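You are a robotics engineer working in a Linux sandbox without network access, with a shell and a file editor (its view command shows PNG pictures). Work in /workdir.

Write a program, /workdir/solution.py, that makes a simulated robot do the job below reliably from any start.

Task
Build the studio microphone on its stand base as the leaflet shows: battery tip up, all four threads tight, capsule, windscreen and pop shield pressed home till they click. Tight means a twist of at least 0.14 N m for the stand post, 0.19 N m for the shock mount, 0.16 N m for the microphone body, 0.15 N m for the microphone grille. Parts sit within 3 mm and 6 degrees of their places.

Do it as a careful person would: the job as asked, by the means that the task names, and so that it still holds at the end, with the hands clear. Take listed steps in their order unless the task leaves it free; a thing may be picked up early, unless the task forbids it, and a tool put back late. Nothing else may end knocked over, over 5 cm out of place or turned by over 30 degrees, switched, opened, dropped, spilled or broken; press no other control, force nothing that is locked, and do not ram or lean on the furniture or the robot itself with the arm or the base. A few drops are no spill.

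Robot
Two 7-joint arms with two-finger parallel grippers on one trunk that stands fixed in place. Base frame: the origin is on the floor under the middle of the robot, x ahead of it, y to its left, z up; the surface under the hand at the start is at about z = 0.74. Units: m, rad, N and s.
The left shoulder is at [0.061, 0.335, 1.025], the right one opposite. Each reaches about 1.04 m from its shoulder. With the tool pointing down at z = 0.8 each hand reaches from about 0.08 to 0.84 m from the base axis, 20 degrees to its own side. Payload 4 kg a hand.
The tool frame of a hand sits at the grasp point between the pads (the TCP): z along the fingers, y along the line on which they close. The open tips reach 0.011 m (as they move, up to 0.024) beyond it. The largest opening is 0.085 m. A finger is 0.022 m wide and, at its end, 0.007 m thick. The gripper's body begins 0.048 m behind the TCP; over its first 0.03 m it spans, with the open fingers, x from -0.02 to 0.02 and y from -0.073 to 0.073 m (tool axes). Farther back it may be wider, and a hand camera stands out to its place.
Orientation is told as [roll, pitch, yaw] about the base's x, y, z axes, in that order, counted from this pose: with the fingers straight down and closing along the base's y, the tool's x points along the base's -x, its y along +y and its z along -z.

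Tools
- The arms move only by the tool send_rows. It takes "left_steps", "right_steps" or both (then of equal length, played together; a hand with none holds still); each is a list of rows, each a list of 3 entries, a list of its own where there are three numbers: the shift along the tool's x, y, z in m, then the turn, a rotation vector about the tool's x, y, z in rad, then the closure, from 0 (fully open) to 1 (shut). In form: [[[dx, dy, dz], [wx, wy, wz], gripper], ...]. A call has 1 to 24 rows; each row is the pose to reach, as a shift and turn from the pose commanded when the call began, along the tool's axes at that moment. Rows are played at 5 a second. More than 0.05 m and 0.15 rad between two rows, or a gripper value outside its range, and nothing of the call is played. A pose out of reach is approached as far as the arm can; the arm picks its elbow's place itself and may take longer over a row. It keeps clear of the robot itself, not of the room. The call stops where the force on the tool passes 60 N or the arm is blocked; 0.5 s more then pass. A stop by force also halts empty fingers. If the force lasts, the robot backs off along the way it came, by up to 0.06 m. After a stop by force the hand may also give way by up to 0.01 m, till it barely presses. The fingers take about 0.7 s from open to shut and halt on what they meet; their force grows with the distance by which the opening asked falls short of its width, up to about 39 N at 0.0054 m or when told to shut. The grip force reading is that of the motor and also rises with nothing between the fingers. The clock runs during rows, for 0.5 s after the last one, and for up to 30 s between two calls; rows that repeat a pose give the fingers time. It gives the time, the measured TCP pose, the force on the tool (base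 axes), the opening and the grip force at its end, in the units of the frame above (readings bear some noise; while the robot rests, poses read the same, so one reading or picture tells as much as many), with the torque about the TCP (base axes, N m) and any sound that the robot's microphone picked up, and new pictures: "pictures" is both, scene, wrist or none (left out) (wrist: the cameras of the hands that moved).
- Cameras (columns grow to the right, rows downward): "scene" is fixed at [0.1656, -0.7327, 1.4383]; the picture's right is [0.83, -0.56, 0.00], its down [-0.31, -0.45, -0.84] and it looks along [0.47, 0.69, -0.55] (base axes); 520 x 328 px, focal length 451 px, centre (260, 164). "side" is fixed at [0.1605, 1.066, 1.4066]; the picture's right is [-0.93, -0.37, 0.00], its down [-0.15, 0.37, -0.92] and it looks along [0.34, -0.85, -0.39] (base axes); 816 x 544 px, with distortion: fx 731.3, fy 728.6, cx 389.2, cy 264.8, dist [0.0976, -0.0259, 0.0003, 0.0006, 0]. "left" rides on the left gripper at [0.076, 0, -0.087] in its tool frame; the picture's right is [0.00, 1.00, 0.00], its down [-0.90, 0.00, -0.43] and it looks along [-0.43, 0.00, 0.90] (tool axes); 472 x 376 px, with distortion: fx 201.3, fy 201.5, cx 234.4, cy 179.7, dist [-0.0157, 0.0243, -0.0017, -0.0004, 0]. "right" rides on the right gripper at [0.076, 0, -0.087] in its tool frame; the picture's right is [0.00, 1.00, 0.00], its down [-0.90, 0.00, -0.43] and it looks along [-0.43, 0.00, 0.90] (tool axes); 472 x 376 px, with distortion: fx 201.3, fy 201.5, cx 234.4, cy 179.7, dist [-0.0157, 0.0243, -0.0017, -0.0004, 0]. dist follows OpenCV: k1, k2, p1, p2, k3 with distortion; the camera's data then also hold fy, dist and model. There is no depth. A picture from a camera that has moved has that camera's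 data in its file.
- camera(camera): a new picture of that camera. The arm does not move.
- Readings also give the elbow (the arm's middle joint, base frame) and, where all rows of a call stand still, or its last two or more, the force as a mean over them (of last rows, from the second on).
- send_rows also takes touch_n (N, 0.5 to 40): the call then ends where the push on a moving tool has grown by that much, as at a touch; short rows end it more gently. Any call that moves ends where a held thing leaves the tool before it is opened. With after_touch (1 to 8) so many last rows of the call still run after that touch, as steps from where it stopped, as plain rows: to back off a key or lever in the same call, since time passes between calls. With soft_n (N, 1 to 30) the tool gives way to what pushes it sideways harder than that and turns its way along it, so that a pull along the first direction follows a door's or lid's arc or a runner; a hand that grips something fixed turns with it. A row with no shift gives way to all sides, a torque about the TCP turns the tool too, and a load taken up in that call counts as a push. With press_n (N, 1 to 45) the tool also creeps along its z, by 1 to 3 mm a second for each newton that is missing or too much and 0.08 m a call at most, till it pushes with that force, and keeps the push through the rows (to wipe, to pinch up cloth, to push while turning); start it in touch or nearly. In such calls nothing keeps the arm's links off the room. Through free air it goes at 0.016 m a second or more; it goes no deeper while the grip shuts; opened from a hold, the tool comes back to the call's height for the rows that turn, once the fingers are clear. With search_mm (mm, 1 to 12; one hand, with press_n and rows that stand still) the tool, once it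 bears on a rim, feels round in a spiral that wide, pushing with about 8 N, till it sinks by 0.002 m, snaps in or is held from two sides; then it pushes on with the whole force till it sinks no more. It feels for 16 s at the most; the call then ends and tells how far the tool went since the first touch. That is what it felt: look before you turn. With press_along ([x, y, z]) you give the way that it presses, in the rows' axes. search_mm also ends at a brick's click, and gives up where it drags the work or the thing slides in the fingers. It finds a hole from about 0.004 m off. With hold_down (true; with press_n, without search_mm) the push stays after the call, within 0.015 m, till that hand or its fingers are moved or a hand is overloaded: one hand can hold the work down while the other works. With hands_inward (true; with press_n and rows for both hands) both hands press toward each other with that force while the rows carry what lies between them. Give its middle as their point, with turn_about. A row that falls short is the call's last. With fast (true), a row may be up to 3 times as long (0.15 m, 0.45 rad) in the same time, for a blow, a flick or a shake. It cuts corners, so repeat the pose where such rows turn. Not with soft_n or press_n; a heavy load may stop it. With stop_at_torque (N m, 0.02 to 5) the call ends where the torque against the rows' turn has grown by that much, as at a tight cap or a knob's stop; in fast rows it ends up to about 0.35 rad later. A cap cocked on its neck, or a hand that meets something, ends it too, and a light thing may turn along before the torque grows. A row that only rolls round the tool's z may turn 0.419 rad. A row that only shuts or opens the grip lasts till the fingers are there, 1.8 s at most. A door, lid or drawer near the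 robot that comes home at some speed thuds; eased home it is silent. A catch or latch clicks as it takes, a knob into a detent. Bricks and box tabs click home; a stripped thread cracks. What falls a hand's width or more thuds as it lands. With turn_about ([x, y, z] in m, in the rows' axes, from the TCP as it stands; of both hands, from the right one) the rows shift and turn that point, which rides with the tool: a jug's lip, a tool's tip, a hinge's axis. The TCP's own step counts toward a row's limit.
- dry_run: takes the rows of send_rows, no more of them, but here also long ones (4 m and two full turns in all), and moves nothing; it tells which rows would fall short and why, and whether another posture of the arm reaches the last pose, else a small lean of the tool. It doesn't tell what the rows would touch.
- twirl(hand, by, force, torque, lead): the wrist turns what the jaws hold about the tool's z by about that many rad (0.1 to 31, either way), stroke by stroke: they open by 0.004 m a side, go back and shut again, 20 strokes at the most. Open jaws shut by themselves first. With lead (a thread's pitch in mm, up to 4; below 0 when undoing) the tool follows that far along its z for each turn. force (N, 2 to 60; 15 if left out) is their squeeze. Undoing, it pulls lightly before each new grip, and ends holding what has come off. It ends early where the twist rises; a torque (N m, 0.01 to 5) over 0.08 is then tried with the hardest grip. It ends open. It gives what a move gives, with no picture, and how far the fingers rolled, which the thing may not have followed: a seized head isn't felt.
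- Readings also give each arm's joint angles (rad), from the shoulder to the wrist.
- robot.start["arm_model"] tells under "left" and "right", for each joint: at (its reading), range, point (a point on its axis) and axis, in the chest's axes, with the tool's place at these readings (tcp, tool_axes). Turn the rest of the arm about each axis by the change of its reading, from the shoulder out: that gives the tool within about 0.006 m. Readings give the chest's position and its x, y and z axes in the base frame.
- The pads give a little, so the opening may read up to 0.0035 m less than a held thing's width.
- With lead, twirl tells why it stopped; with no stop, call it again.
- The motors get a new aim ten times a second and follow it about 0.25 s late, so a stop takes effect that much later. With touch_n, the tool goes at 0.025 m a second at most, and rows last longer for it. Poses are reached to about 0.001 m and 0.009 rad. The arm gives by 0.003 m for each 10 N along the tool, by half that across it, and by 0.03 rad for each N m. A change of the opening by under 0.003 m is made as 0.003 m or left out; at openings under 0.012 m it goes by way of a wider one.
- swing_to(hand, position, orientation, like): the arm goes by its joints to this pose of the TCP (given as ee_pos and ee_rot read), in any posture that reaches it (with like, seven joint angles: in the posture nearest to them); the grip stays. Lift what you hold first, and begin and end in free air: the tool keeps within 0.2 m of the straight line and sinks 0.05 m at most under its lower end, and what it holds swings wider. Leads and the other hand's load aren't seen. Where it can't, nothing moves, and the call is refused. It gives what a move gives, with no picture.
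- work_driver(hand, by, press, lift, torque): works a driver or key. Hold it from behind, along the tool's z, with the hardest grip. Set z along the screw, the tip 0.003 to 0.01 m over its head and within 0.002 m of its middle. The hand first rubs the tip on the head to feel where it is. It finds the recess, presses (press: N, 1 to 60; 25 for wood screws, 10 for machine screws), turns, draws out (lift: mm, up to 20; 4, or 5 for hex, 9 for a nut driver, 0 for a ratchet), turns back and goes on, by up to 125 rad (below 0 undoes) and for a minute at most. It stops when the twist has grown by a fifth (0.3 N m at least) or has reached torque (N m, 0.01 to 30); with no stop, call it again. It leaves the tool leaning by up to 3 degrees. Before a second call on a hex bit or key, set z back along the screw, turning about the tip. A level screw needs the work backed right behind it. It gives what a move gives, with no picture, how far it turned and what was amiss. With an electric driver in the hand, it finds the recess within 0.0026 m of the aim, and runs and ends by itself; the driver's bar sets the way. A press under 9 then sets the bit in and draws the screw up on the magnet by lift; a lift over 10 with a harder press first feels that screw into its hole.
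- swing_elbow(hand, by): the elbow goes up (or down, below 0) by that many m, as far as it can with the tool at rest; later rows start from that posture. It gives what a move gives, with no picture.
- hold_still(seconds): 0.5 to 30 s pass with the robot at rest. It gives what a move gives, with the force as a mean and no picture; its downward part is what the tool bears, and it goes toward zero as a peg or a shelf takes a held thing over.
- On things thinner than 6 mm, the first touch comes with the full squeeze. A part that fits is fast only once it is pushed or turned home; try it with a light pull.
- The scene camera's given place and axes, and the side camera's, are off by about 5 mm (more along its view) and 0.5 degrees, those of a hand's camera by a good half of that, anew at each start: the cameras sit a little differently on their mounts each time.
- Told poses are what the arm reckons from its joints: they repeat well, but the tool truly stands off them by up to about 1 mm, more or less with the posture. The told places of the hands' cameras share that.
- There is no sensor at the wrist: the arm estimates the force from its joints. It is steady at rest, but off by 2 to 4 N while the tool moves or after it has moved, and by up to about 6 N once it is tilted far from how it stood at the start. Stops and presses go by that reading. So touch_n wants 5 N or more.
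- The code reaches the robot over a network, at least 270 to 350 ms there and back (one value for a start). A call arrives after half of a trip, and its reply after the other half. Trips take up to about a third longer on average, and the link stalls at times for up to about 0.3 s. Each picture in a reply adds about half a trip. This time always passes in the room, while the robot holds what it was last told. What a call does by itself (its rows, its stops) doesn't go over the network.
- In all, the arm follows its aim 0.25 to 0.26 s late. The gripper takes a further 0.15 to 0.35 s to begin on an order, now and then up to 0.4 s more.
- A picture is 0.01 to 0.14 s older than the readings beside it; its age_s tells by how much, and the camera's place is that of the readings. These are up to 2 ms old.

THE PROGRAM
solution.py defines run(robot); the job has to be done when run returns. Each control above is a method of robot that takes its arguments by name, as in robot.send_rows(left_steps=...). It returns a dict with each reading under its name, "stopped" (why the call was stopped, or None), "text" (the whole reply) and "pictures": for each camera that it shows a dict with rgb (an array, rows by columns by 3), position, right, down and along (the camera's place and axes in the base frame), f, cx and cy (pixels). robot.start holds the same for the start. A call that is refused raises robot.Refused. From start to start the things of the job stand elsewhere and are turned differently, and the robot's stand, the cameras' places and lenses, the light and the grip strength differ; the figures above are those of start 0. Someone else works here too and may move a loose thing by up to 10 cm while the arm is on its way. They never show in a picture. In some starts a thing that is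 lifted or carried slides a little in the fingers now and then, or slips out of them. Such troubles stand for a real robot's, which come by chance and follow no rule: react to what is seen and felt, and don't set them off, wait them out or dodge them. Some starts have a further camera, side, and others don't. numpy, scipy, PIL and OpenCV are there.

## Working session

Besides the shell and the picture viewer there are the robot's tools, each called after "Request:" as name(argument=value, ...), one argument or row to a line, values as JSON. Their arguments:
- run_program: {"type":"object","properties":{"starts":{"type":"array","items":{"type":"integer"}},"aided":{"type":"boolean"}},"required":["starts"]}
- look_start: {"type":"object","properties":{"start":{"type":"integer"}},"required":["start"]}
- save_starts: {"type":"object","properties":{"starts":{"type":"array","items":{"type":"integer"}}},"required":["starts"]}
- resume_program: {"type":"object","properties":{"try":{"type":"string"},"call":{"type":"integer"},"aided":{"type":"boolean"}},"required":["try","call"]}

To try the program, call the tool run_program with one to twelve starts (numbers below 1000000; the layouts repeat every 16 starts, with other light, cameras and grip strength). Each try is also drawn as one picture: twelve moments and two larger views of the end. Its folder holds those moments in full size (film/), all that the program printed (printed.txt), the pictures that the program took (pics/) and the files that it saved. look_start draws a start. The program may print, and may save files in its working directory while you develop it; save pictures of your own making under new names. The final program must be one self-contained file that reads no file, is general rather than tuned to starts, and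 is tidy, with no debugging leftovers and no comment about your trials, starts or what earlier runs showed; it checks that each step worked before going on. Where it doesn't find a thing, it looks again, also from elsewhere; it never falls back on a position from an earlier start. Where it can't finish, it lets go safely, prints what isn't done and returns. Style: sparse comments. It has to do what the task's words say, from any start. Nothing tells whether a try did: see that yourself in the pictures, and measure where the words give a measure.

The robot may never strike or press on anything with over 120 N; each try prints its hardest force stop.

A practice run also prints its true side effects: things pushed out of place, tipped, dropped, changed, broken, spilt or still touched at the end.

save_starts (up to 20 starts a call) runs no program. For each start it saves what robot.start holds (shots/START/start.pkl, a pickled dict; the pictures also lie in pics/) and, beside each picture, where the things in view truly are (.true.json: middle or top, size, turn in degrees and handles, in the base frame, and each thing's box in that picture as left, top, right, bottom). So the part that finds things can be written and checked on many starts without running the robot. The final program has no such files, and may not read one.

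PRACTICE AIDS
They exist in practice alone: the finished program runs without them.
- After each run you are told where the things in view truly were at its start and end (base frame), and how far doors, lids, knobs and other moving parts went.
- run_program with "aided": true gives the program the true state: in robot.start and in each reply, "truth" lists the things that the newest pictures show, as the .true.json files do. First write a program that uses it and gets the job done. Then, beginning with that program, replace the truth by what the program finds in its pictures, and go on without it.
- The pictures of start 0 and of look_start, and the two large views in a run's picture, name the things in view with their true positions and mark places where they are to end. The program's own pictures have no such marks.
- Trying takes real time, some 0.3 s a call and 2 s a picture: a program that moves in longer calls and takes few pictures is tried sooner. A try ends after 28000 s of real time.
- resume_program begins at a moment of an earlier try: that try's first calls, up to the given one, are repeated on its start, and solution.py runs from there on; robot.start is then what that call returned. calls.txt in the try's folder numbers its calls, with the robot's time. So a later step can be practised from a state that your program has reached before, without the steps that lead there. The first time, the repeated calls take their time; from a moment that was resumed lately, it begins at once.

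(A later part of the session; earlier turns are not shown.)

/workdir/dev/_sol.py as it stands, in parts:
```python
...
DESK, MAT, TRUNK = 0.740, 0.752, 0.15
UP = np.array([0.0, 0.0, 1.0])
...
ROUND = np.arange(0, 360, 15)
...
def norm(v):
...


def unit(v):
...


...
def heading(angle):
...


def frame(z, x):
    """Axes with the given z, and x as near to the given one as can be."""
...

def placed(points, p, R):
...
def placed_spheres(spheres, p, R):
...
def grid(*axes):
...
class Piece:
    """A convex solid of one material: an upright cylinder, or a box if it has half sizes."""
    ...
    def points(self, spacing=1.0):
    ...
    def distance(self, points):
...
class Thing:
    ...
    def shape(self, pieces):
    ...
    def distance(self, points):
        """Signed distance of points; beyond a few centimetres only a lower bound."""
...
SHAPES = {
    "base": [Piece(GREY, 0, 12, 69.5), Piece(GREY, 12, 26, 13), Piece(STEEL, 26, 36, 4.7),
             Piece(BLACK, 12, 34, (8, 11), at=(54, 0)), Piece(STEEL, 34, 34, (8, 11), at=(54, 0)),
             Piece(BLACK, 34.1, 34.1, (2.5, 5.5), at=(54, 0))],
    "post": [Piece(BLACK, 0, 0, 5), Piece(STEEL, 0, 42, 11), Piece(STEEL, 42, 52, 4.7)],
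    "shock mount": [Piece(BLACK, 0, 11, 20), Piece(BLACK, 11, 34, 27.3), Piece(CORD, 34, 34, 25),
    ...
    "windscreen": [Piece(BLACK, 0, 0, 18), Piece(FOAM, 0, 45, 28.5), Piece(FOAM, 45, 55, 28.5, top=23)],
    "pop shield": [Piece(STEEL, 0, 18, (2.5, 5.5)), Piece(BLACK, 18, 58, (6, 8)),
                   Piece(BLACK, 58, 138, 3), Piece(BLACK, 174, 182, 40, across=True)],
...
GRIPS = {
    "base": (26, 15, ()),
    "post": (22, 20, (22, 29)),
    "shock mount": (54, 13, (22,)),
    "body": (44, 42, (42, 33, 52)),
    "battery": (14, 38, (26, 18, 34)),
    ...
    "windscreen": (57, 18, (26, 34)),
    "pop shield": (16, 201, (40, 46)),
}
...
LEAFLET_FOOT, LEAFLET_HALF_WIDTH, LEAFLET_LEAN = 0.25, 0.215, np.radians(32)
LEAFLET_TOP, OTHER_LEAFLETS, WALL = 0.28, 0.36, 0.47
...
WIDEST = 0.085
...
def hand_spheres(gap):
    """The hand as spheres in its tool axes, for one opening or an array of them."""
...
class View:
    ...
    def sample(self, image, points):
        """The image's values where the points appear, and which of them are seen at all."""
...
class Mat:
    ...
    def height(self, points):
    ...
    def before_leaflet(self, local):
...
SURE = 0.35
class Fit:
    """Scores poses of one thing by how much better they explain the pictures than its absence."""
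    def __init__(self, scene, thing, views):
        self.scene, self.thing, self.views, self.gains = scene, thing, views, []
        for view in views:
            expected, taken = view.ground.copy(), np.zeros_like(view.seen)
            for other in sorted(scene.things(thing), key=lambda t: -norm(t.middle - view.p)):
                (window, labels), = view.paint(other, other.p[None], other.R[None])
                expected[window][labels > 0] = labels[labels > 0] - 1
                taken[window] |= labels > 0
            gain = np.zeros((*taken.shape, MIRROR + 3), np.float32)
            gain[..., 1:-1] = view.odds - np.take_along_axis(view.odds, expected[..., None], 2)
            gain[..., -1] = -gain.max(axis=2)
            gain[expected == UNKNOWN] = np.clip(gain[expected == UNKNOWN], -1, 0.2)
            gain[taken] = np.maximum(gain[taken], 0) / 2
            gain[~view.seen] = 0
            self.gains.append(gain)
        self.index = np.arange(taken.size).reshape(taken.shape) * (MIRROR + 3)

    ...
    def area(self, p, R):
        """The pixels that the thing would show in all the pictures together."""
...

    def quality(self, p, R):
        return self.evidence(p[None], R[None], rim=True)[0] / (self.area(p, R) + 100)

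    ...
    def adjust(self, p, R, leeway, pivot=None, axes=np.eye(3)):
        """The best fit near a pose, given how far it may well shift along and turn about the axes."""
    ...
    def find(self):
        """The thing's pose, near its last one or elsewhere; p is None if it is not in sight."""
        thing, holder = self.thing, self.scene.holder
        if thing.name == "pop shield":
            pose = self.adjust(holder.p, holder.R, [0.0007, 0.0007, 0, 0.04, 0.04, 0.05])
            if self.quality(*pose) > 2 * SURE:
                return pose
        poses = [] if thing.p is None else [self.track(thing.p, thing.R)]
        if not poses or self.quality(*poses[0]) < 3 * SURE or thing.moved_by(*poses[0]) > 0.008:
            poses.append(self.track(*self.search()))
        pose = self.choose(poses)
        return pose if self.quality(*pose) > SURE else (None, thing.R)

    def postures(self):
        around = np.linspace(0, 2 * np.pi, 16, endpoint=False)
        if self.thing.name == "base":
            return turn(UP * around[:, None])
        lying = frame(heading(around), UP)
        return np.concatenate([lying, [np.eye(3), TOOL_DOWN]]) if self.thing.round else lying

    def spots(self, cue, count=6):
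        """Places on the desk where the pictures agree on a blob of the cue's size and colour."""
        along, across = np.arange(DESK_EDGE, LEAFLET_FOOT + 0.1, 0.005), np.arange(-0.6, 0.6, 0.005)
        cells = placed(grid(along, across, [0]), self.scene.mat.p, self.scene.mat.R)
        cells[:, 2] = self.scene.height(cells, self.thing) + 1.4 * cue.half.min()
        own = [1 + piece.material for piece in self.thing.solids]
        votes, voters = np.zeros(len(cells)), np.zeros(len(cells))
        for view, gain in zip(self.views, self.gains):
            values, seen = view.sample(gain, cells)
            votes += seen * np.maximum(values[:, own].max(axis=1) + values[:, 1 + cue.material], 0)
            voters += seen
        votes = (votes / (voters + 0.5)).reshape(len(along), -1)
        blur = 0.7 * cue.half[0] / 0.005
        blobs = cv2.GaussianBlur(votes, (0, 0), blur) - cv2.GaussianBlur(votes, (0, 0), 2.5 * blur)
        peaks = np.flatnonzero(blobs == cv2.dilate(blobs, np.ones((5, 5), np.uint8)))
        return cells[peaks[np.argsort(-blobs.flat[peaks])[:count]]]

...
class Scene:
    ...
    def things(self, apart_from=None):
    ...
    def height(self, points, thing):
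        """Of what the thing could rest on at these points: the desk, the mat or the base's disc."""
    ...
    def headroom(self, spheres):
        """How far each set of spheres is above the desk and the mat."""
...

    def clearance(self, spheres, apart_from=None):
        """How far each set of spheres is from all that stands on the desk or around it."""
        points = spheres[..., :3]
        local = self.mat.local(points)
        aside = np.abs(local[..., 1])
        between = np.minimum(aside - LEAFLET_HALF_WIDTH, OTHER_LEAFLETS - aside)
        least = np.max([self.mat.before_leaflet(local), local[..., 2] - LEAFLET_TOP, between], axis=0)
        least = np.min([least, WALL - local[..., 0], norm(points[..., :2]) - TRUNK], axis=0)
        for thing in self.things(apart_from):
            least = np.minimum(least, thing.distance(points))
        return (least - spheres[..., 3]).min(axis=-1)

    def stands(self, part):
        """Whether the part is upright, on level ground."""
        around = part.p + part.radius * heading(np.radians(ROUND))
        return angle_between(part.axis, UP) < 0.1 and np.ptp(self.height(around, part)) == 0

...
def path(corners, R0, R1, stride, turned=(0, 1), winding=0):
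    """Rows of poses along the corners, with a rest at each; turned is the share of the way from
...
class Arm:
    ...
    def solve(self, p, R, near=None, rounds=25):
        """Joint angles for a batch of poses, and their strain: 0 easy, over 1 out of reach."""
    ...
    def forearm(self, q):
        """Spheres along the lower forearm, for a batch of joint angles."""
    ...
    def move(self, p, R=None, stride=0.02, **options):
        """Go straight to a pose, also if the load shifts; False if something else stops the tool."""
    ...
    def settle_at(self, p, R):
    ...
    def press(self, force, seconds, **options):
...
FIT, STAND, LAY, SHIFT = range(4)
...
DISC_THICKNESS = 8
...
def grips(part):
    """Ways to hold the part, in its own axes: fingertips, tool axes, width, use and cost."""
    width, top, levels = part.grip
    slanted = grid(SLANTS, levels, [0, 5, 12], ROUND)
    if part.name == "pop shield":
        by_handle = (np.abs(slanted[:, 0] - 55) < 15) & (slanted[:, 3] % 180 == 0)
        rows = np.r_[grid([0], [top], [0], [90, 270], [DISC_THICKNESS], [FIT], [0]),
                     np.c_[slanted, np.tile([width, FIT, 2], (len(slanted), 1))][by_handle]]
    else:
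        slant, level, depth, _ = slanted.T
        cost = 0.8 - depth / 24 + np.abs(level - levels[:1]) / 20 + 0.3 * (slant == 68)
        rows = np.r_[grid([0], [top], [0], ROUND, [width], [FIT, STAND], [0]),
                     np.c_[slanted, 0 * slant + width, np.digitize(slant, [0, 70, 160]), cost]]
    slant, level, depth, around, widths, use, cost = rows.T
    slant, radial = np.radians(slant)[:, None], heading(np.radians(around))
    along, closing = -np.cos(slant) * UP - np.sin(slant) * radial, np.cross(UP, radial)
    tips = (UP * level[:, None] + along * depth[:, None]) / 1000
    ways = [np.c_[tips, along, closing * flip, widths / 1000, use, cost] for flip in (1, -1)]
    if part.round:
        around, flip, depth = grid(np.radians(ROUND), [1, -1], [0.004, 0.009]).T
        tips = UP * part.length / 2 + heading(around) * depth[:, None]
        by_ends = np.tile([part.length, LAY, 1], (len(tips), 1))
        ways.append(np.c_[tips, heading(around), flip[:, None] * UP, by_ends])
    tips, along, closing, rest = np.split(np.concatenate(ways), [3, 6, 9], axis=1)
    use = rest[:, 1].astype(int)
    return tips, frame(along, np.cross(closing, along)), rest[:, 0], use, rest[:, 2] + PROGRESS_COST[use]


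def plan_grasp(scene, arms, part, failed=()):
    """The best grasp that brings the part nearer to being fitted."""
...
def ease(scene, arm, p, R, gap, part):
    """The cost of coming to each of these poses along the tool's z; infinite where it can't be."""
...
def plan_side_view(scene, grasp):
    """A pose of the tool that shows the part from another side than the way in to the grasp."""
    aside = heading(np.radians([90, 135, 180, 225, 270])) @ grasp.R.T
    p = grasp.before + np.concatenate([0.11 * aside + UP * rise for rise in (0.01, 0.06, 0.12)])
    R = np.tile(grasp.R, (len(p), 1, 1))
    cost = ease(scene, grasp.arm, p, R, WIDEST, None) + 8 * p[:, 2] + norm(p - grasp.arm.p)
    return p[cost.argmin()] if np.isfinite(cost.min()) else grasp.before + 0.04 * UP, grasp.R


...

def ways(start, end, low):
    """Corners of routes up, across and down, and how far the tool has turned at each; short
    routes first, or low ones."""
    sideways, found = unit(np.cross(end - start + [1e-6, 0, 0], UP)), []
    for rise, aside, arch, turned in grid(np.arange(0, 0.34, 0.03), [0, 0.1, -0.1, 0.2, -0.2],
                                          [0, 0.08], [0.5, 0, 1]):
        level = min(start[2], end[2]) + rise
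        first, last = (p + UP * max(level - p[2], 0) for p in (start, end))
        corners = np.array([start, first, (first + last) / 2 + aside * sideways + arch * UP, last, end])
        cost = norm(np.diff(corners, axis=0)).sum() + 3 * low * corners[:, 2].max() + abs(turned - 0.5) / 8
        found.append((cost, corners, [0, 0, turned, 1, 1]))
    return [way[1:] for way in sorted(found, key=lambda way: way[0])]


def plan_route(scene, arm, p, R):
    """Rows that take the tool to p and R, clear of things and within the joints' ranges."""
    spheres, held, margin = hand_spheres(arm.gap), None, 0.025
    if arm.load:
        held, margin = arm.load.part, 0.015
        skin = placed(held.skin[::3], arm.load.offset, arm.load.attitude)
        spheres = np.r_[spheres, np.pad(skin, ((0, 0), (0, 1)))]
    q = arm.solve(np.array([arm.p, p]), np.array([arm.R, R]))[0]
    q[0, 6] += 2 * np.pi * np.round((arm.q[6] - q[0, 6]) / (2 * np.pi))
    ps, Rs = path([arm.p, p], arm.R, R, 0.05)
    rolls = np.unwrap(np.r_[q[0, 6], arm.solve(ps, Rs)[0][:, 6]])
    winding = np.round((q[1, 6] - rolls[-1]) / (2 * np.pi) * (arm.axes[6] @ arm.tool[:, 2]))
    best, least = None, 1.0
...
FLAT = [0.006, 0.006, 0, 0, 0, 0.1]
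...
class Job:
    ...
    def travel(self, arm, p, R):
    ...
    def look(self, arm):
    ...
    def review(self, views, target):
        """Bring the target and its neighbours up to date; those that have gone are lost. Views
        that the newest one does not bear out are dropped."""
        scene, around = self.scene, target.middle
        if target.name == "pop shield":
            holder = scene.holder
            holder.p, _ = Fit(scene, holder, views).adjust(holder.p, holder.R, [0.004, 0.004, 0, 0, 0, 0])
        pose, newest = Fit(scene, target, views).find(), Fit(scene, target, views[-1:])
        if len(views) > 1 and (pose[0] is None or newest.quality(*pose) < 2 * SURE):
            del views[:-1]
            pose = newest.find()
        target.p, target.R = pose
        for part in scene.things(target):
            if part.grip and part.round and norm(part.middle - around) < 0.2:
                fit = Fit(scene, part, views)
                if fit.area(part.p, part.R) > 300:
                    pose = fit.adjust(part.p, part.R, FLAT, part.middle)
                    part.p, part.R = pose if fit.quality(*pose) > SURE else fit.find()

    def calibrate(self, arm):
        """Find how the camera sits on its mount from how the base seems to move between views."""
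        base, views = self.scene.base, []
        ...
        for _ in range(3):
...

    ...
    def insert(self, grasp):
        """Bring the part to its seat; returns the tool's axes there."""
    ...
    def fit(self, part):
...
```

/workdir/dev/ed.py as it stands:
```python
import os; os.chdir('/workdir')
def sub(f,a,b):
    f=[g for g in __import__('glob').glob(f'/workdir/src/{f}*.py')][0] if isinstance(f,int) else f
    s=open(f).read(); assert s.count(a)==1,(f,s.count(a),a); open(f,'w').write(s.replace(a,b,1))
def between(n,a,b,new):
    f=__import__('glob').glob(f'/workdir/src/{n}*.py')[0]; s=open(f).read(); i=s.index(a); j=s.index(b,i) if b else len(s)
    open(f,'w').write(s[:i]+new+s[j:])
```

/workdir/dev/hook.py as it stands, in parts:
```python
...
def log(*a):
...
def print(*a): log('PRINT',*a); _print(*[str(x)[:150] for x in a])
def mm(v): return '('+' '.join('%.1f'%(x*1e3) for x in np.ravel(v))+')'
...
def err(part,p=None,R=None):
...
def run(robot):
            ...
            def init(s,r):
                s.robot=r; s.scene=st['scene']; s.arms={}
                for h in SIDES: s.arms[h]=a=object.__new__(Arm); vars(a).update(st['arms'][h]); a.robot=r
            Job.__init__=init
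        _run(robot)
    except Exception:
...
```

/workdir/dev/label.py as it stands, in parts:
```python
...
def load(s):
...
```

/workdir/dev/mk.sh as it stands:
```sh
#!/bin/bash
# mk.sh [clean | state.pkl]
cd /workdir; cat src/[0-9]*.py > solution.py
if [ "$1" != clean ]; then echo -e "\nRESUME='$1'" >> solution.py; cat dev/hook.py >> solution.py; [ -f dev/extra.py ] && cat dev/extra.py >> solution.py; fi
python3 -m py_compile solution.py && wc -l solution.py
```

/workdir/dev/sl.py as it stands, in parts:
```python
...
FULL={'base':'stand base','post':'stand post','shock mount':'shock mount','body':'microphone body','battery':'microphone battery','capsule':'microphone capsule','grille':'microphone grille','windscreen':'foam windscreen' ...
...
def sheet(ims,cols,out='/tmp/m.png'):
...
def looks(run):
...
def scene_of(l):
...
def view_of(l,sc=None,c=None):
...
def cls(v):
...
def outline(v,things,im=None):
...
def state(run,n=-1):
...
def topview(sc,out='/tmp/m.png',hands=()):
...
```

View /workdir/start0/pics/000_side.png

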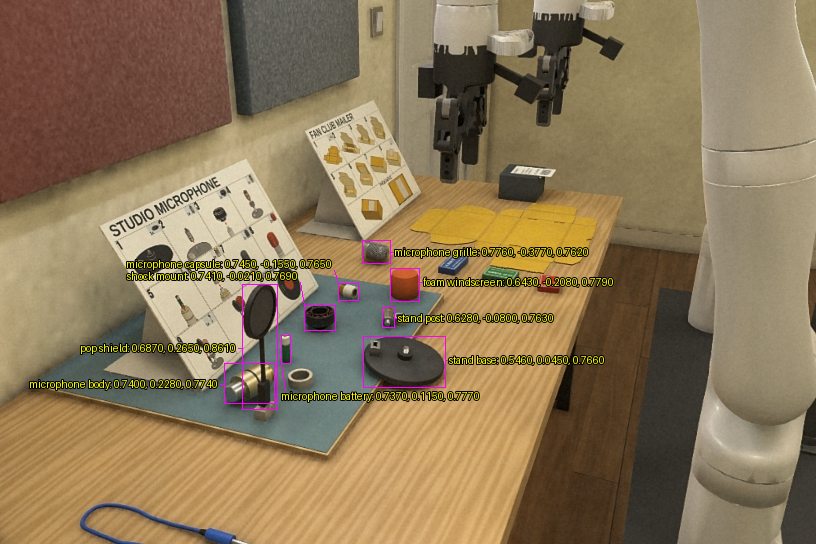

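```bash
cd /workdir; export OMP_NUM_THREADS=1 OPENBLAS_NUM_THREADS=1; cat > /tmp/a.py <<'E'
import sys; sys.path.insert(0,'/workdir/dev')
from sl import *
L=looks('023_start6')
for n,l in L.items():
    p,R=l['parts']['body']; t=(l['truth'] or {}).get(FULL['body'])
    print(n,l['hand'],None if p is None else (p+R[:,2]*.039).round(3),t and (t['centre'],t['tilt']))
E
python3 /tmp/a.py
```

```text
3 left None ([0.453, 0.088, 0.774], 90)
5 left None ([0.453, 0.088, 0.774], 90)
7 left None ([0.453, 0.088, 0.774], 90)
9 left None ([0.453, 0.088, 0.774], 90)
12 right None ([0.453, 0.088, 0.774], 90)
14 right None ([0.453, 0.088, 0.774], 90)
16 right None ([0.453, 0.088, 0.774], 90)
18 right None ([0.453, 0.088, 0.774], 90)
23 right [0.456 0.088 0.775] ([0.453, 0.088, 0.774], 90)
25 right [0.456 0.088 0.775] ([0.453, 0.088, 0.774], 90)
45 left [0.456 0.088 0.775] ([0.453, 0.088, 0.774], 90)
47 left [0.456 0.088 0.775] ([0.453, 0.088, 0.774], 90)
51 left [0.456 0.088 0.775] ([0.453, 0.088, 0.774], 90)
53 left [0.456 0.088 0.775] ([0.453, 0.088, 0.774], 90)
57 left [0.456 0.088 0.775] ([0.453, 0.088, 0.774], 90)
59 left [0.456 0.088 0.775] ([0.453, 0.088, 0.774], 90)
62 right [0.456 0.088 0.775] ([0.453, 0.088, 0.774], 90)
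64 right [0.456 0.088 0.775] ([0.453, 0.088, 0.774], 90)
67 right [0.456 0.088 0.775] ([0.453, 0.088, 0.774], 90)
69 right [0.456 0.088 0.775] ([0.453, 0.088, 0.774], 90)
72 right [0.456 0.088 0.775] ([0.453, 0.088, 0.774], 90)
74 right [0.456 0.088 0.775] ([0.453, 0.088, 0.774], 90)
76 right [0.456 0.088 0.775] ([0.453, 0.088, 0.774], 90)
80 right [0.456 0.088 0.775] ([0.453, 0.088, 0.774], 90)
82 right [0.456 0.088 0.775] ([0.453, 0.088, 0.774], 90)
84 right [0.455 0.086 0.775] ([0.453, 0.088, 0.774], 90)
100 right [0.455 0.087 0.775] ([0.453, 0.088, 0.774], 91)
102 right [0.456 0.084 0.775] ([0.453, 0.088, 0.774], 91)
119 right [0.456 0.084 0.775] ([0.453, 0.088, 0.774], 91)
123 right [ 0.792 -0.062  0.793] ([0.453, 0.088, 0.774], 91)
137 right [ 0.792 -0.062  0.793] ([0.453, 0.088, 0.774], 91)
151 right [ 0.792 -0.062  0.793] ([0.453, 0.088, 0.774], 91)
154 right [ 0.792 -0.062  0.793] ([0.453, 0.088, 0.774], 91)
158 left [ 0.792 -0.062  0.793] ([0.453, 0.088, 0.774], 91)
160 left [ 0.792 -0.062  0.793] ([0.453, 0.088, 0.774], 91)
178 right [ 0.792 -0.062  0.793] ([0.453, 0.088, 0.774], 90)
180 right [ 0.792 -0.062  0.793] ([0.453, 0.088, 0.774], 90)
191 right [ 0.792 -0.062  0.793] ([0.453, 0.088, 0.774], 90)
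221 right [ 0.792 -0.062  0.793] ([0.453, 0.088, 0.774], 90)
224 right [ 0.792 -0.062  0.793] ([0.453, 0.088, 0.774], 90)
226 right [ 0.792 -0.062  0.793] ([0.453, 0.088, 0.774], 90)
229 right [ 0.792 -0.062  0.793] ([0.453, 0.088, 0.774], 90)
231 right [ 0.792 -0.062  0.793] ([0.453, 0.088, 0.774], 90)
234 right [ 0.792 -0.062  0.793] ([0.453, 0.088, 0.774], 90)
236 right [ 0.792 -0.062  0.793] ([0.453, 0.088, 0.774], 90)
239 right [ 0.792 -0.062  0.793] ([0.453, 0.088, 0.774], 90)
```

```bash
cd /workdir; export OMP_NUM_THREADS=1 OPENBLAS_NUM_THREADS=1; cat > /tmp/a.py <<'E'
import sys; sys.path.insert(0,'/workdir/dev')
from sl import *
L=looks('023_start6')
l=L[119]; sc=scene_of(l); v=view_of(l,sc)
b=sc.parts['body']; f=Fit(sc,b,[v]); print(f.area(b.p,b.R), f.quality(b.p,b.R)); pose=f.adjust(b.p,b.R,FLAT,b.middle); print(f.quality(*pose))
p=f.find(); print(p[0], f.quality(*p), f.area(*p))
o=outline(v,sc.things()); b.p,b.R=p
sheet([cv2.resize(i,None,fx=1.4,fy=1.4) for i in [o,outline(v,[b],cls(v))]],2)
E
python3 /tmp/a.py
```

```text
338 -1.2181059258169236
-0.05175363192768217
[ 0.78165247 -0.06668513  0.75593704] 0.6903803229615127 321
```

View /tmp/m.png

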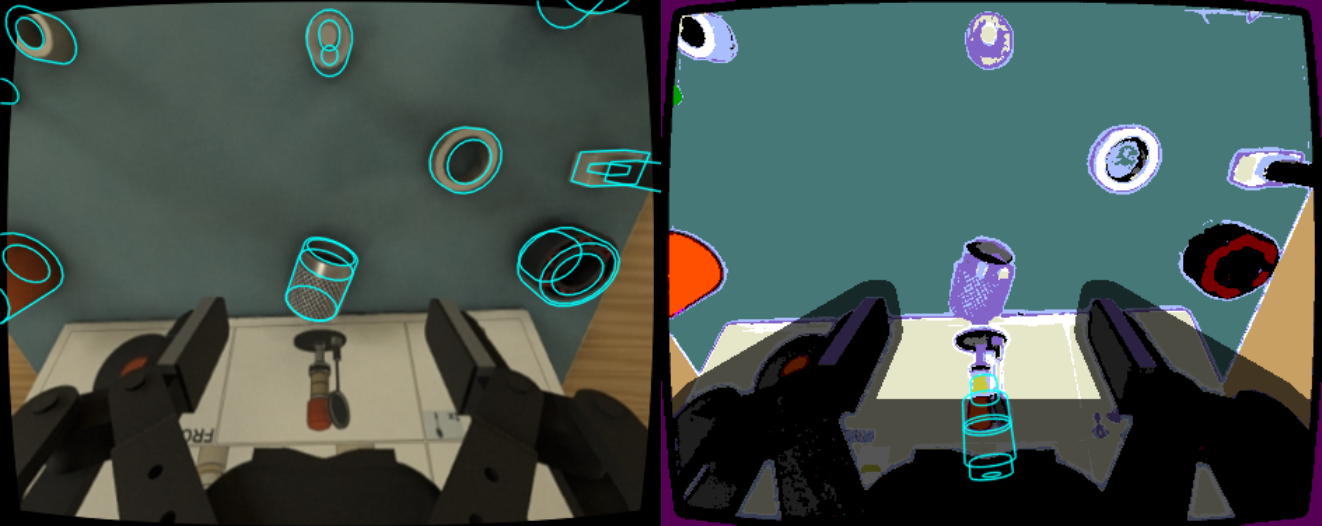

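```bash
cd /workdir; cut -c1-200 runs/023_start4/log.txt | sed -n 9,30p; echo; cut -c1-220 runs/023_start7/log.txt | sed -n '/step pop/,$p' | head -30; ls runs/023_start7/*.pkl runs/023_start2/*.pkl
```

```text
 70  167 calib right (-1.7 -0.2 7.4 -0.8 1.6 -3.0) at (371.2 -33.7 758.0) tilt 0 err (0.2 0.3 0.0) dtilt 0 dyaw 1.9
 76  182 tower at (371.2 -33.7 758.0) tilt 0 err (0.2 0.3 0.0) dtilt 0 dyaw 1.2
 81  198 review 1 post at (690.3 285.8 763.0) tilt 90 err (-1.7 -0.2 0.0) dtilt 0 q 2.5 
 81  198 PRINT the left arm finds no way
 81  198 == step post
 89  225 tower at (371.2 -33.7 758.0) tilt 0 err (0.2 0.3 0.0) dtilt 0 dyaw 1.9
 94  243 review 1 post at (690.8 285.8 763.0) tilt 90 err (-1.2 -0.2 0.0) dtilt 0 q 2.4 
 94  243 PRINT the left arm finds no way
 94  243 == step post
102  270 tower at (371.2 -33.7 758.0) tilt 0 err (0.2 0.3 0.0) dtilt 0 dyaw 1.0
107  287 review 1 post at (689.8 285.8 763.0) tilt 90 err (-2.2 -0.2 0.0) dtilt 0 q 2.4 
107  287 PRINT the left arm finds no way
107  287 == step post
115  315 tower at (371.2 -33.7 758.0) tilt 0 err (0.2 0.3 0.0) dtilt 0 dyaw 0.3
120  332 review 1 post at (690.3 286.3 763.0) tilt 90 err (-1.7 0.3 0.0) dtilt 0 q 2.5 
120  332 PRINT the left arm finds no way
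122  343 PRINT Not fitted: post, shock mount, body, battery, capsule, grille, windscreen, pop shield
122  343 end real 172 cpu 30

500 1622 == step pop shield
505 1635 tower at (441.9 -129.4 758.0) tilt 0 err (0.9 0.6 0.0) dtilt 0 dyaw 0.7
509 1649 review 1 pop shield at (697.9 116.9 861.0) tilt 1 err (5.9 -2.1 -0.0) dtilt -3 q 2.3 
511 1652 review 2 pop shield at (693.9 119.5 860.9) tilt 2 err (1.9 0.5 -0.1) dtilt -2 q 1.8 
512 1655 pick pop shield r F a45 lean 47 m12 cost 2.4
518 1667     gap 17.9 F [-1.3 -0.5  2.4]
523 1682 hold q 0.5 (0.5 0.4 -0.1) [ 0.1  0.  -0. ] | model  (-1.7 0.3 -0.2) dtilt -1 | base q 1.7 (-2.2 2.8 0.0)
528 1694     touch at +5.6 F [-0.9 -0.3  1.4]
529 1697     send_rows ['heard: snap']
529 1697     press 27.200000000000003 (477.9 -188.7 819.0) [  1.5 -15.6  24.1]
535 1711     touch at -92.3 F [-1.3 -0.9 -0.3]
537 1715 felt (-99.3)
537 1715 PRINT the pop shield did not stay on
537 1715 == step pop shield
537 1715 survey for: ['pop shield']
556 1759 PRINT the pop shield is out of the hands' reach
556 1759 == step pop shield
556 1759 PRINT the pop shield is out of the hands' reach
556 1759 == step pop shield
556 1759 PRINT the pop shield is out of the hands' reach
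557 1765 PRINT Not fitted: pop shield
557 1765 end real 925 cpu 96
runs/023_start2/looks.pkl
runs/023_start2/state000.pkl
runs/023_start2/state170.pkl
runs/023_start2/state252.pkl
runs/023_start2/state340.pkl
runs/023_start2/state399.pkl
runs/023_start2/state454.pkl
runs/023_start2/state513.pkl
runs/023_start2/state578.pkl
runs/023_start2/state630.pkl
runs/023_start2/state685.pkl
runs/023_start2/state702.pkl
runs/023_start7/looks.pkl
runs/023_start7/state000.pkl
runs/023_start7/state156.pkl
runs/023_start7/state211.pkl
runs/023_start7/state266.pkl
runs/023_start7/state320.pkl
runs/023_start7/state398.pkl
runs/023_start7/state467.pkl
runs/023_start7/state500.pkl
runs/023_start7/state537.pkl
runs/023_start7/state556.pkl
```

```bash
cd /workdir; export OMP_NUM_THREADS=1 OPENBLAS_NUM_THREADS=1; cat > /tmp/a.py <<'E'
import sys; sys.path.insert(0,'/workdir/dev')
from sl import *
sc,arms=state('023_start4',81)
part=sc.parts['post']; a=arms['left']
g=plan_grasp(sc,arms,part); print(g.arm.hand,g.use,g.p.round(3),g.R.round(2),g.total)
print(a.p,a.R.round(2),a.gap)
hs=hand_spheres(a.gap)
for nm,p,R in(('now',a.p,a.R),('before',g.before,g.R)):
    sp=placed_spheres(hs,p,R); print(nm,sc.clearance(sp[None]),sc.headroom(sp[None]),a.solve(p[None],R[None]))
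res=[]
for c,t in ways(a.p,g.before,False):
    ps,Rs=path(c,a.R,g.R,.04,t,0); free=sc.clearance(placed_spheres(hs,ps,Rs)); q,st=a.solve(ps,Rs); res.append((free.min().round(3),st.max().round(2),sc.clearance(a.forearm(q)).min().round(3),c[2].round(2)))
res.sort(key=lambda r:-r[0]); print(res[:5])
topview(sc,hands=[placed_spheres(hs,a.p,a.R),placed_spheres(hs,g.before,g.R)])
E
python3 /tmp/a.py
```

```text
left 2 [0.697 0.282 0.786] [[ 0.88  0.46 -0.12]
 [ 0.47 -0.85  0.23]
 [ 0.   -0.26 -0.97]] 5.778079663042662
[0.6092 0.2169 0.8639] [[ 0.88  0.46 -0.12]
 [ 0.48 -0.85  0.22]
 [-0.   -0.25 -0.97]] 0.0851
now [0.01828165] [0.08853137] (array([[ 0.30927445,  0.88786097,  0.02212115,  1.09801515,  0.16724734,
         1.34297403, -0.84235979]]), array([0.]))
before [0.01918307] [0.07845878] (array([[ 0.199971  ,  1.15290689,  0.03215756,  0.55222858,  0.17378457,
         1.60194866, -0.68662777]]), array([0.18331785]))
[(np.float64(0.019), np.float64(8.24), np.float64(0.14), array([0.66, 0.24, 1.  ])), (np.float64(0.019), np.float64(5.11), np.float64(0.14), array([0.66, 0.24, 1.05])), (np.float64(0.019), np.float64(33.57), np.float64(0.14), array([0.7 , 0.15, 1.02])), (np.float64(0.019), np.float64(21.24), np.float64(0.14), array([0.7 , 0.15, 0.97])), (np.float64(0.019), np.float64(16.03), np.float64(0.14), array([0.66, 0.24, 1.03]))]
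```

View /tmp/m.png

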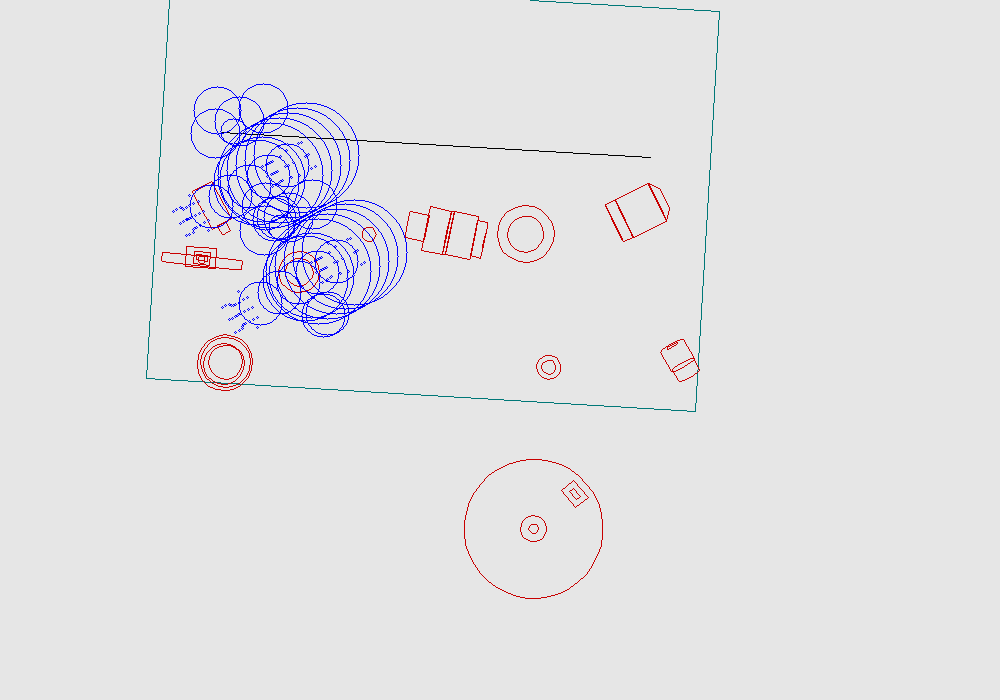

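```bash
cd /workdir; export OMP_NUM_THREADS=1 OPENBLAS_NUM_THREADS=1; cat > /tmp/e.py <<'E'
import sys; sys.path.insert(0,'/workdir/dev')
from ed import *
sub(1,'Piece(BLACK, 18, 58, (6, 8))','Piece(BLACK, 18, 58, (6, 9))')
sub(1,'"pop shield": (16, 201, (40, 46)),','"pop shield": (18, 190, (38, 44)),')
sub(4,'''            gain[taken] = np.maximum''','''            gain[expected == PAPER] = np.minimum(gain[expected == PAPER], 1)
            gain[taken] = np.maximum''')
sub(4,'''        lying = frame(heading(around), UP)''','''        lying = frame(heading(around), -UP)''')
sub(4,'''        cells[:, 2] = self.scene.height(cells, self.thing) + 1.4 * cue.half.min()
''','''        cells[:, 2] = self.scene.height(cells, self.thing) + 1.4 * cue.half.min()
        free = self.scene.from_walls(cells) > 0
''')
sub(4,'''votes = (votes / (voters + 0.5))''','''votes = (free * votes / (voters + 0.5))''')
sub(4,'''        return pose if self.quality(*pose) > SURE else (None, thing.R)
''','''        free = self.scene.from_walls(placed(thing.skin, *pose)).min() > -0.012
        return pose if free and self.quality(*pose) > SURE else (None, thing.R)
''')
between(4,'    def clearance(self','    def stands','''    def from_walls(self, points):
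        """How far points are from the leaflets, the wall and the robot's trunk."""
        local = self.mat.local(points)
        aside = np.abs(local[..., 1])
        between = np.minimum(aside - LEAFLET_HALF_WIDTH, OTHER_LEAFLETS - aside)
        least = np.max([self.mat.before_leaflet(local), local[..., 2] - LEAFLET_TOP, between], axis=0)
        return np.min([least, WALL - local[..., 0], norm(points[..., :2]) - TRUNK], axis=0)

    def clearance(self, spheres, apart_from=None):
        """How far each set of spheres is from all that stands on the desk or around it."""
        least = self.from_walls(spheres[..., :3])
        for thing in self.things(apart_from):
            least = np.minimum(least, thing.distance(spheres[..., :3]))
        return (least - spheres[..., 3]).min(axis=-1)

''')
sub(4,'''    def quality(self''','''    def in_sight(self):
        """Whether some picture shows most of the place where the thing is thought to be."""
        skin = placed(self.thing.skin, self.thing.p, self.thing.R)
        return any(view.sample(view.seen, skin)[1].mean() > 0.7 for view in self.views)

    def quality(self''')
between(7,'''                if fit.area(part.p, part.R) > 300:''','''    def calibrate''','''                if fit.in_sight():
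                    pose = fit.adjust(part.p, part.R, FLAT, part.middle)
                    if fit.quality(*pose) < SURE:
                        pose = fit.find()
                    part.p, part.R = pose

''')
between(6,'''    if part.name == "pop shield":
        by_handle''','''    slant, level, depth, around, widths''','''    slant, level, depth, around = slanted.T
    cost = 0.8 - depth / 24 + np.abs(level - levels[:1]) / 20 + 0.3 * (slant == 68)
    if part.round or not levels:
        rows = np.r_[grid([0], [top], [0], ROUND, [width], [FIT, STAND], [0]),
                     np.c_[slanted, 0 * slant + width, np.digitize(slant, [0, 70, 160]), cost]]
    else:
        by_handle = (np.abs(slant - 55) < 15) & (around == 180)
        rows = np.r_[grid([0], [top], [0], [90, 270], [DISC_THICKNESS], [FIT], [4]),
                     np.c_[slanted, 0 * slant + width, 0 * slant + FIT, cost][by_handle]]
''')
between(6,'def ways(','def plan_route','''def ways(start, end, low):
    """Corners of routes, and how far the tool has turned at each: first those up, across and
    down, the short or low ones foremost; then detours drawn at random."""
    def in_order(routes):
        def cost(route):
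            corners, turned = route
            length = norm(np.diff(corners, axis=0)).sum()
            return length + 3 * low * corners[:, 2].max() + abs(turned[2] - 0.5) / 8
        return sorted(routes, key=cost)

    sideways, plain = unit(np.cross(end - start + [1e-6, 0, 0], UP)), []
    for rise, aside, arch, turned in grid(np.arange(0, 0.34, 0.03), [0, 0.1, -0.1, 0.2, -0.2],
                                          [0, 0.08], [0.5, 0, 1]):
        level = min(start[2], end[2]) + rise
        first, last = (p + UP * max(level - p[2], 0) for p in (start, end))
        middle = (first + last) / 2 + aside * sideways + arch * UP
        plain.append((np.array([start, first, middle, last, end]), [0, 0, turned, 1, 1]))
    random, detours = np.random.default_rng(0), []
    for spread in np.linspace(0.02, 0.12, 800):
        first, middle, last = random.normal(spread * UP, spread, (3, 3))
        corners = [start, start + first, (start + first + end + last + middle) / 2, end + last, end]
        detours.append((np.array(corners), [0, *np.sort(np.clip(random.uniform(-0.5, 1.5, 3), 0, 1)), 1]))
    return in_order(plain) + in_order(detours)


''')
E
python3 /tmp/e.py; cat > /tmp/a.py <<'E'
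import sys; sys.path.insert(0,'/workdir/dev')
from sl import *
sc,arms=state('023_start4',81)
part=sc.parts['post']; a=arms['left']
g=plan_grasp(sc,arms,part); t=time.time()
ps,Rs=plan_route(sc,a,g.before,g.R); print(time.time()-t,ps.round(3)); print(sc.clearance(placed_spheres(hand_spheres(a.gap),ps,Rs)).round(3),a.solve(ps,Rs)[1].round(2))
E
python3 /tmp/a.py; python3 dev/t2.py
```

```text
4.365317344665527 [[0.621 0.203 0.889]
 [0.634 0.189 0.914]
 [0.646 0.176 0.94 ]
 [0.658 0.162 0.965]
 [0.658 0.162 0.965]
 [0.663 0.18  0.942]
 [0.663 0.18  0.942]
 [0.678 0.185 0.908]
 [0.692 0.19  0.874]
 [0.692 0.19  0.874]
 [0.699 0.228 0.864]
 [0.705 0.266 0.854]
 [0.705 0.266 0.854]]
[0.017 0.022 0.034 0.054 0.054 0.031 0.031 0.03  0.024 0.024 0.017 0.019
 0.019] [0.   0.   0.08 0.65 0.65 0.26 0.26 0.34 0.55 0.55 0.29 0.18 0.18]
          pop shield|         base|   windscreen|  shock mount|         body|       grille|      capsule|      battery|         post
 0  7s    4   -0 2.5|   1   -2 3.4|   2    0 3.2|   1    0 2.7|   1   -1 2.6|   3   -1 2.6|   3   -0 2.1|   0    0 2.4|   1    0 2.0
 1  6s    2    1 2.3|   5   -2 3.3|   3    0 3.2|   5*   2 2.5|   4   -1 2.3|   4    1 2.2|   4    0 1.7|   3    0 1.3|   3   -0 1.6
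 2  6s    2   -1 1.7|   3    0 3.2|   5   -4 3.4|   2    0 2.3|   2   -1 2.0|   3    1 2.5|   4    0 2.2|   2    0 1.9|   4   -0 1.4
 3  6s    2    0 2.3|   1    0 3.2|   2    0 3.1|   1    3 2.5|   2   -1 1.8|   3   -1 2.6|   1    0 1.8|   2    0 2.3|   5*   0 2.1
 4  6s    2    0 2.3|   3    2 3.4|   2    0 2.8|   3    4 2.9|   3   -1 2.4|   1    1 2.4|   6* -13 2.3|   2    0 2.3|   3    0 1.6
 5  6s    1   -2 2.4|   2    0 3.4|   5    0 3.1|   3    0 2.6|   4   -1 2.0|   1    0 2.0|   0    0 1.7|   2    0 1.9|   4    0 1.3
 6  6s    2    0 2.1|   3    0 3.3|   2    0 3.0|   2    0 2.8|   4    1 2.7|   5    1 2.5|   3    0 2.0|   1    0 2.4|   4    0 2.3
 7  6s    4   -1 2.0|   6*  -2 3.4|   8*   0 3.2|   2    0 2.2|   6*  -1 2.6|   8*  -1 2.5|   5*  -0 1.5|   6*   0 2.1|   6*   0 2.4
 8  6s    3   -0 2.9|   5    2 3.5|   6*   0 3.2|   3    1 2.7|   4   -1 2.7|   3    1 2.8|   5    0 2.0|   4    0 1.9|   4   -0 2.5
 9  6s    4    0 2.5|   3    0 3.5|   1    0 3.3|   3    0 2.7|   6*  -1 2.5|   3   -0 2.6|   3   -0 2.5|   3    0 2.4|   3    2 1.9
10  6s    4   -1 2.6|   1    0 3.5|   1    0 3.3|   3    0 2.7|   2   -1 2.3|   2   -6 2.4|   3    0 2.2|   1    0 1.6|   2   -4 2.3
11  6s    3   -2 2.3|   1    0 3.1|   1    0 2.5|   3    0 2.1|   1   -1 1.8|   1    1 2.4|   4   -0 1.8|   4    0 1.2|   3    0 0.7
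12  6s    3   -1 2.8|   3    0 3.4|   4    0 3.3|   3    0 2.6|   2   -1 2.5|   3    1 2.7|   3   -0 2.3|   3    0 2.7|   3    2 1.9
13  6s    1   -1 2.6|   3   -3 3.3|   3    0 3.4|   2    0 2.4|   2   -1 2.7|   1    0 2.5|   1    0 2.4|   2    0 1.6|   1   -0 2.0
14  6s    4   -1 2.5|   4    0 3.2|   4    0 2.9|   3    0 2.2|   2   -1 3.0|   4    1 2.6|   7* -13 2.2|   5    7 1.8|   3    0 1.9
15  6s    4   -1 2.6|   6*   0 3.3|   5*  -1 3.4|   5*   0 2.6|   5   -1 2.1|   4    0 1.9|   6*  -7 2.2|   6*   3 1.5|   5*  -6 1.1
```

```bash
cd /workdir; export OMP_NUM_THREADS=1 OPENBLAS_NUM_THREADS=1; cat > /tmp/e.py <<'E'
import sys; sys.path.insert(0,'/workdir/dev')
from ed import *
sub(6,'''    cost = ease(scene, grasp.arm, p, R, WIDEST, None) + 8 * p[:, 2] + norm(p - grasp.arm.p)
''','''    cost = sum(ease(scene, grasp.arm, at, R, WIDEST, None) for at in (p, (p + grasp.before) / 2))
    cost += 8 * p[:, 2] + norm(p - grasp.arm.p)
''')
sub('/workdir/dev/hook.py',"""s.robot=r; s.scene=st['scene']; s.arms={}
""","""s.robot=r; s.scene=st['scene']; s.arms={}
                for n,t in s.scene.parts.items():
                    if n!='base': t.grip=GRIPS[n]; t.shape(SHAPES[n])
""")
E
python3 /tmp/e.py
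cat > dev/extra.py <<'E'
def probe(s,arm,p,R,over,inside):
    s.travel(arm,p+UP*(over+.016),R)
    B=s.scene.base.R
    for off in [(0,0),(2,0),(-2,0),(0,2),(0,-2),(2.5,2.5),(-2.5,-2.5),(3.5,-1),(-1,3.5)]:
        o=B@np.array([*off,0])/1000
        arm.settle_at(p+o+UP*(over+.008),R)
        arm.move(p+o-.004*UP,R,.002,touch_n=5); h=arm.p[2]-p[2]
        log('off',off,'h',mm(h))
        if h>inside:
            t=ST['t']; arm.press(9,.4,search_mm=6,press_along=(-UP@arm.R).tolist())
            log('  ->',mm((arm.p-p)@B),'dt %.0f'%(ST['t']-t),arm.stopped)
        arm.move(np.r_[arm.p[:2],p[2]+over+.008],R,.005)
        s.look(arm); t=TRUTH['pop shield']; log('  truth',t['centre'],t['tilt'],t['yaw'],TRUTH['stand base']['centre'],TRUTH['stand base']['yaw'],err(arm.load.part))
    raise SystemError
Job.probe=probe
E
dev/mk.sh /workdir/runs/023_start7/state500.pkl
```

```text
1605 solution.py
```

Request:
resume_program(
  try="023_start7",
  call=500,
  aided=true,
)

```text
start 7: the program ran to its end; ended at 1841 s after 86 calls; force stops 0; side effects: mc shield is still touched; picture: runs/024_start7/film.png
truly, at the start (base frame, m): stand base middle [0.579, -0.103, 0.768], turned -4.0 degrees; microphone battery middle [0.753, 0.016, 0.777], turned 77.0 degrees; stand post middle [0.629, -0.262, 0.763], turned 99.0 degrees; shock mount middle [0.584, 0.136, 0.769], turned 48.0 degrees; microphone body middle [0.768, -0.178, 0.774], turned -150.0 degrees; microphone capsule middle [0.793, -0.053, 0.765], turned 1.0 degrees; microphone grille middle [0.494, -0.459, 0.762], turned 63.0 degrees; foam windscreen middle [0.751, -0.321, 0.779], turned -134.0 degrees; pop shield middle [0.695, 0.119, 0.861], turned -90.0 degrees; tuner box middle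 [0.483, -0.578, 0.749], turned -3.0 degrees; plectrum tin middle [0.378, -0.58, 0.748], turned -84.0 degrees
truly, at the end (base frame, m): stand base middle [0.442, -0.129, 0.758], turned 30.0 degrees; microphone battery middle [0.442, -0.129, 0.892], turned 74.0 degrees; stand post middle [0.442, -0.129, 0.792], turned 165.0 degrees; shock mount middle [0.442, -0.129, 0.825], turned 29.0 degrees; microphone body middle [0.442, -0.129, 0.864], turned 130.0 degrees; microphone capsule middle [0.442, -0.129, 0.92], turned 168.0 degrees; microphone grille middle [0.442, -0.129, 0.923], turned -168.0 degrees; foam windscreen middle [0.442, -0.129, 0.934], turned -134.0 degrees; pop shield middle [0.468, -0.176, 0.892], turned 29.0 degrees; microphone board middle [0.832, -0.11, 0.754], turned -90.0 degrees; patch bay middle [0.636, 0.595, 0.766], turned -90.0 degrees; tuner box middle [0.483, -0.578, 0.749], turned -3.0 degrees; plectrum tin middle [0.378, -0.58, 0.748], turned -84.0 degrees; yellow plug middle [0.589, 0.421, 0.747], turned -90.0 degrees; yellow plug middle [0.589, 0.381, 0.747], turned -90.0 degrees; leaflet middle [0.915, -0.111, 0.885], turned -90.0 degrees
truly, parts that move: mailer left inner wall turns from 90 (shut) to 0 (open) degrees: 0 at the start, 0 to 0 on the way, 0 at the end; mailer left wall top turns from 90 (shut) to 0 (open) degrees: 0 at the start, 0 to 0 on the way, 0 at the end; mailer left outer wall turns from 90 (shut) to 0 (open) degrees: 0 at the start, 0 to 0 on the way, 0 at the end; mailer left front ear turns from 90 (shut) to 0 (open) degrees: -0 at the start, -0 to -0 on the way, -0 at the end; mailer left back ear turns from 90 (shut) to 0 (open) degrees: 0 at the start, 0 to 0 on the way, 0 at the end
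   ~~~~^^^^^^^
  File "solution.py", line 1479, in run
    job.advance()
    ~~~~~~~~~~~^^
  File "solution.py", line 1532, in new
    fn(s,*a,**k); return old(s,*a,**k)
                         ~~~^^^^^^^^^^
  File "solution.py", line 1468, in advance
    self.fit(part)
    ~~~~~~~~^^^^^^
  File "solution.py", line 1435, in fit
    p, R = self.insert(grasp)
           ~~~~~~~~~~~^^^^^^^
  File "solution.py", line 1385, in insert
    self.probe(arm, p, R, over, seat.inside)
    ~~~~~~~~~~^^^^^^^^^^^^^^^^^^^^^^^^^^^^^^
  File "solution.py", line 1604, in probe
    raise SystemError
SystemError
```

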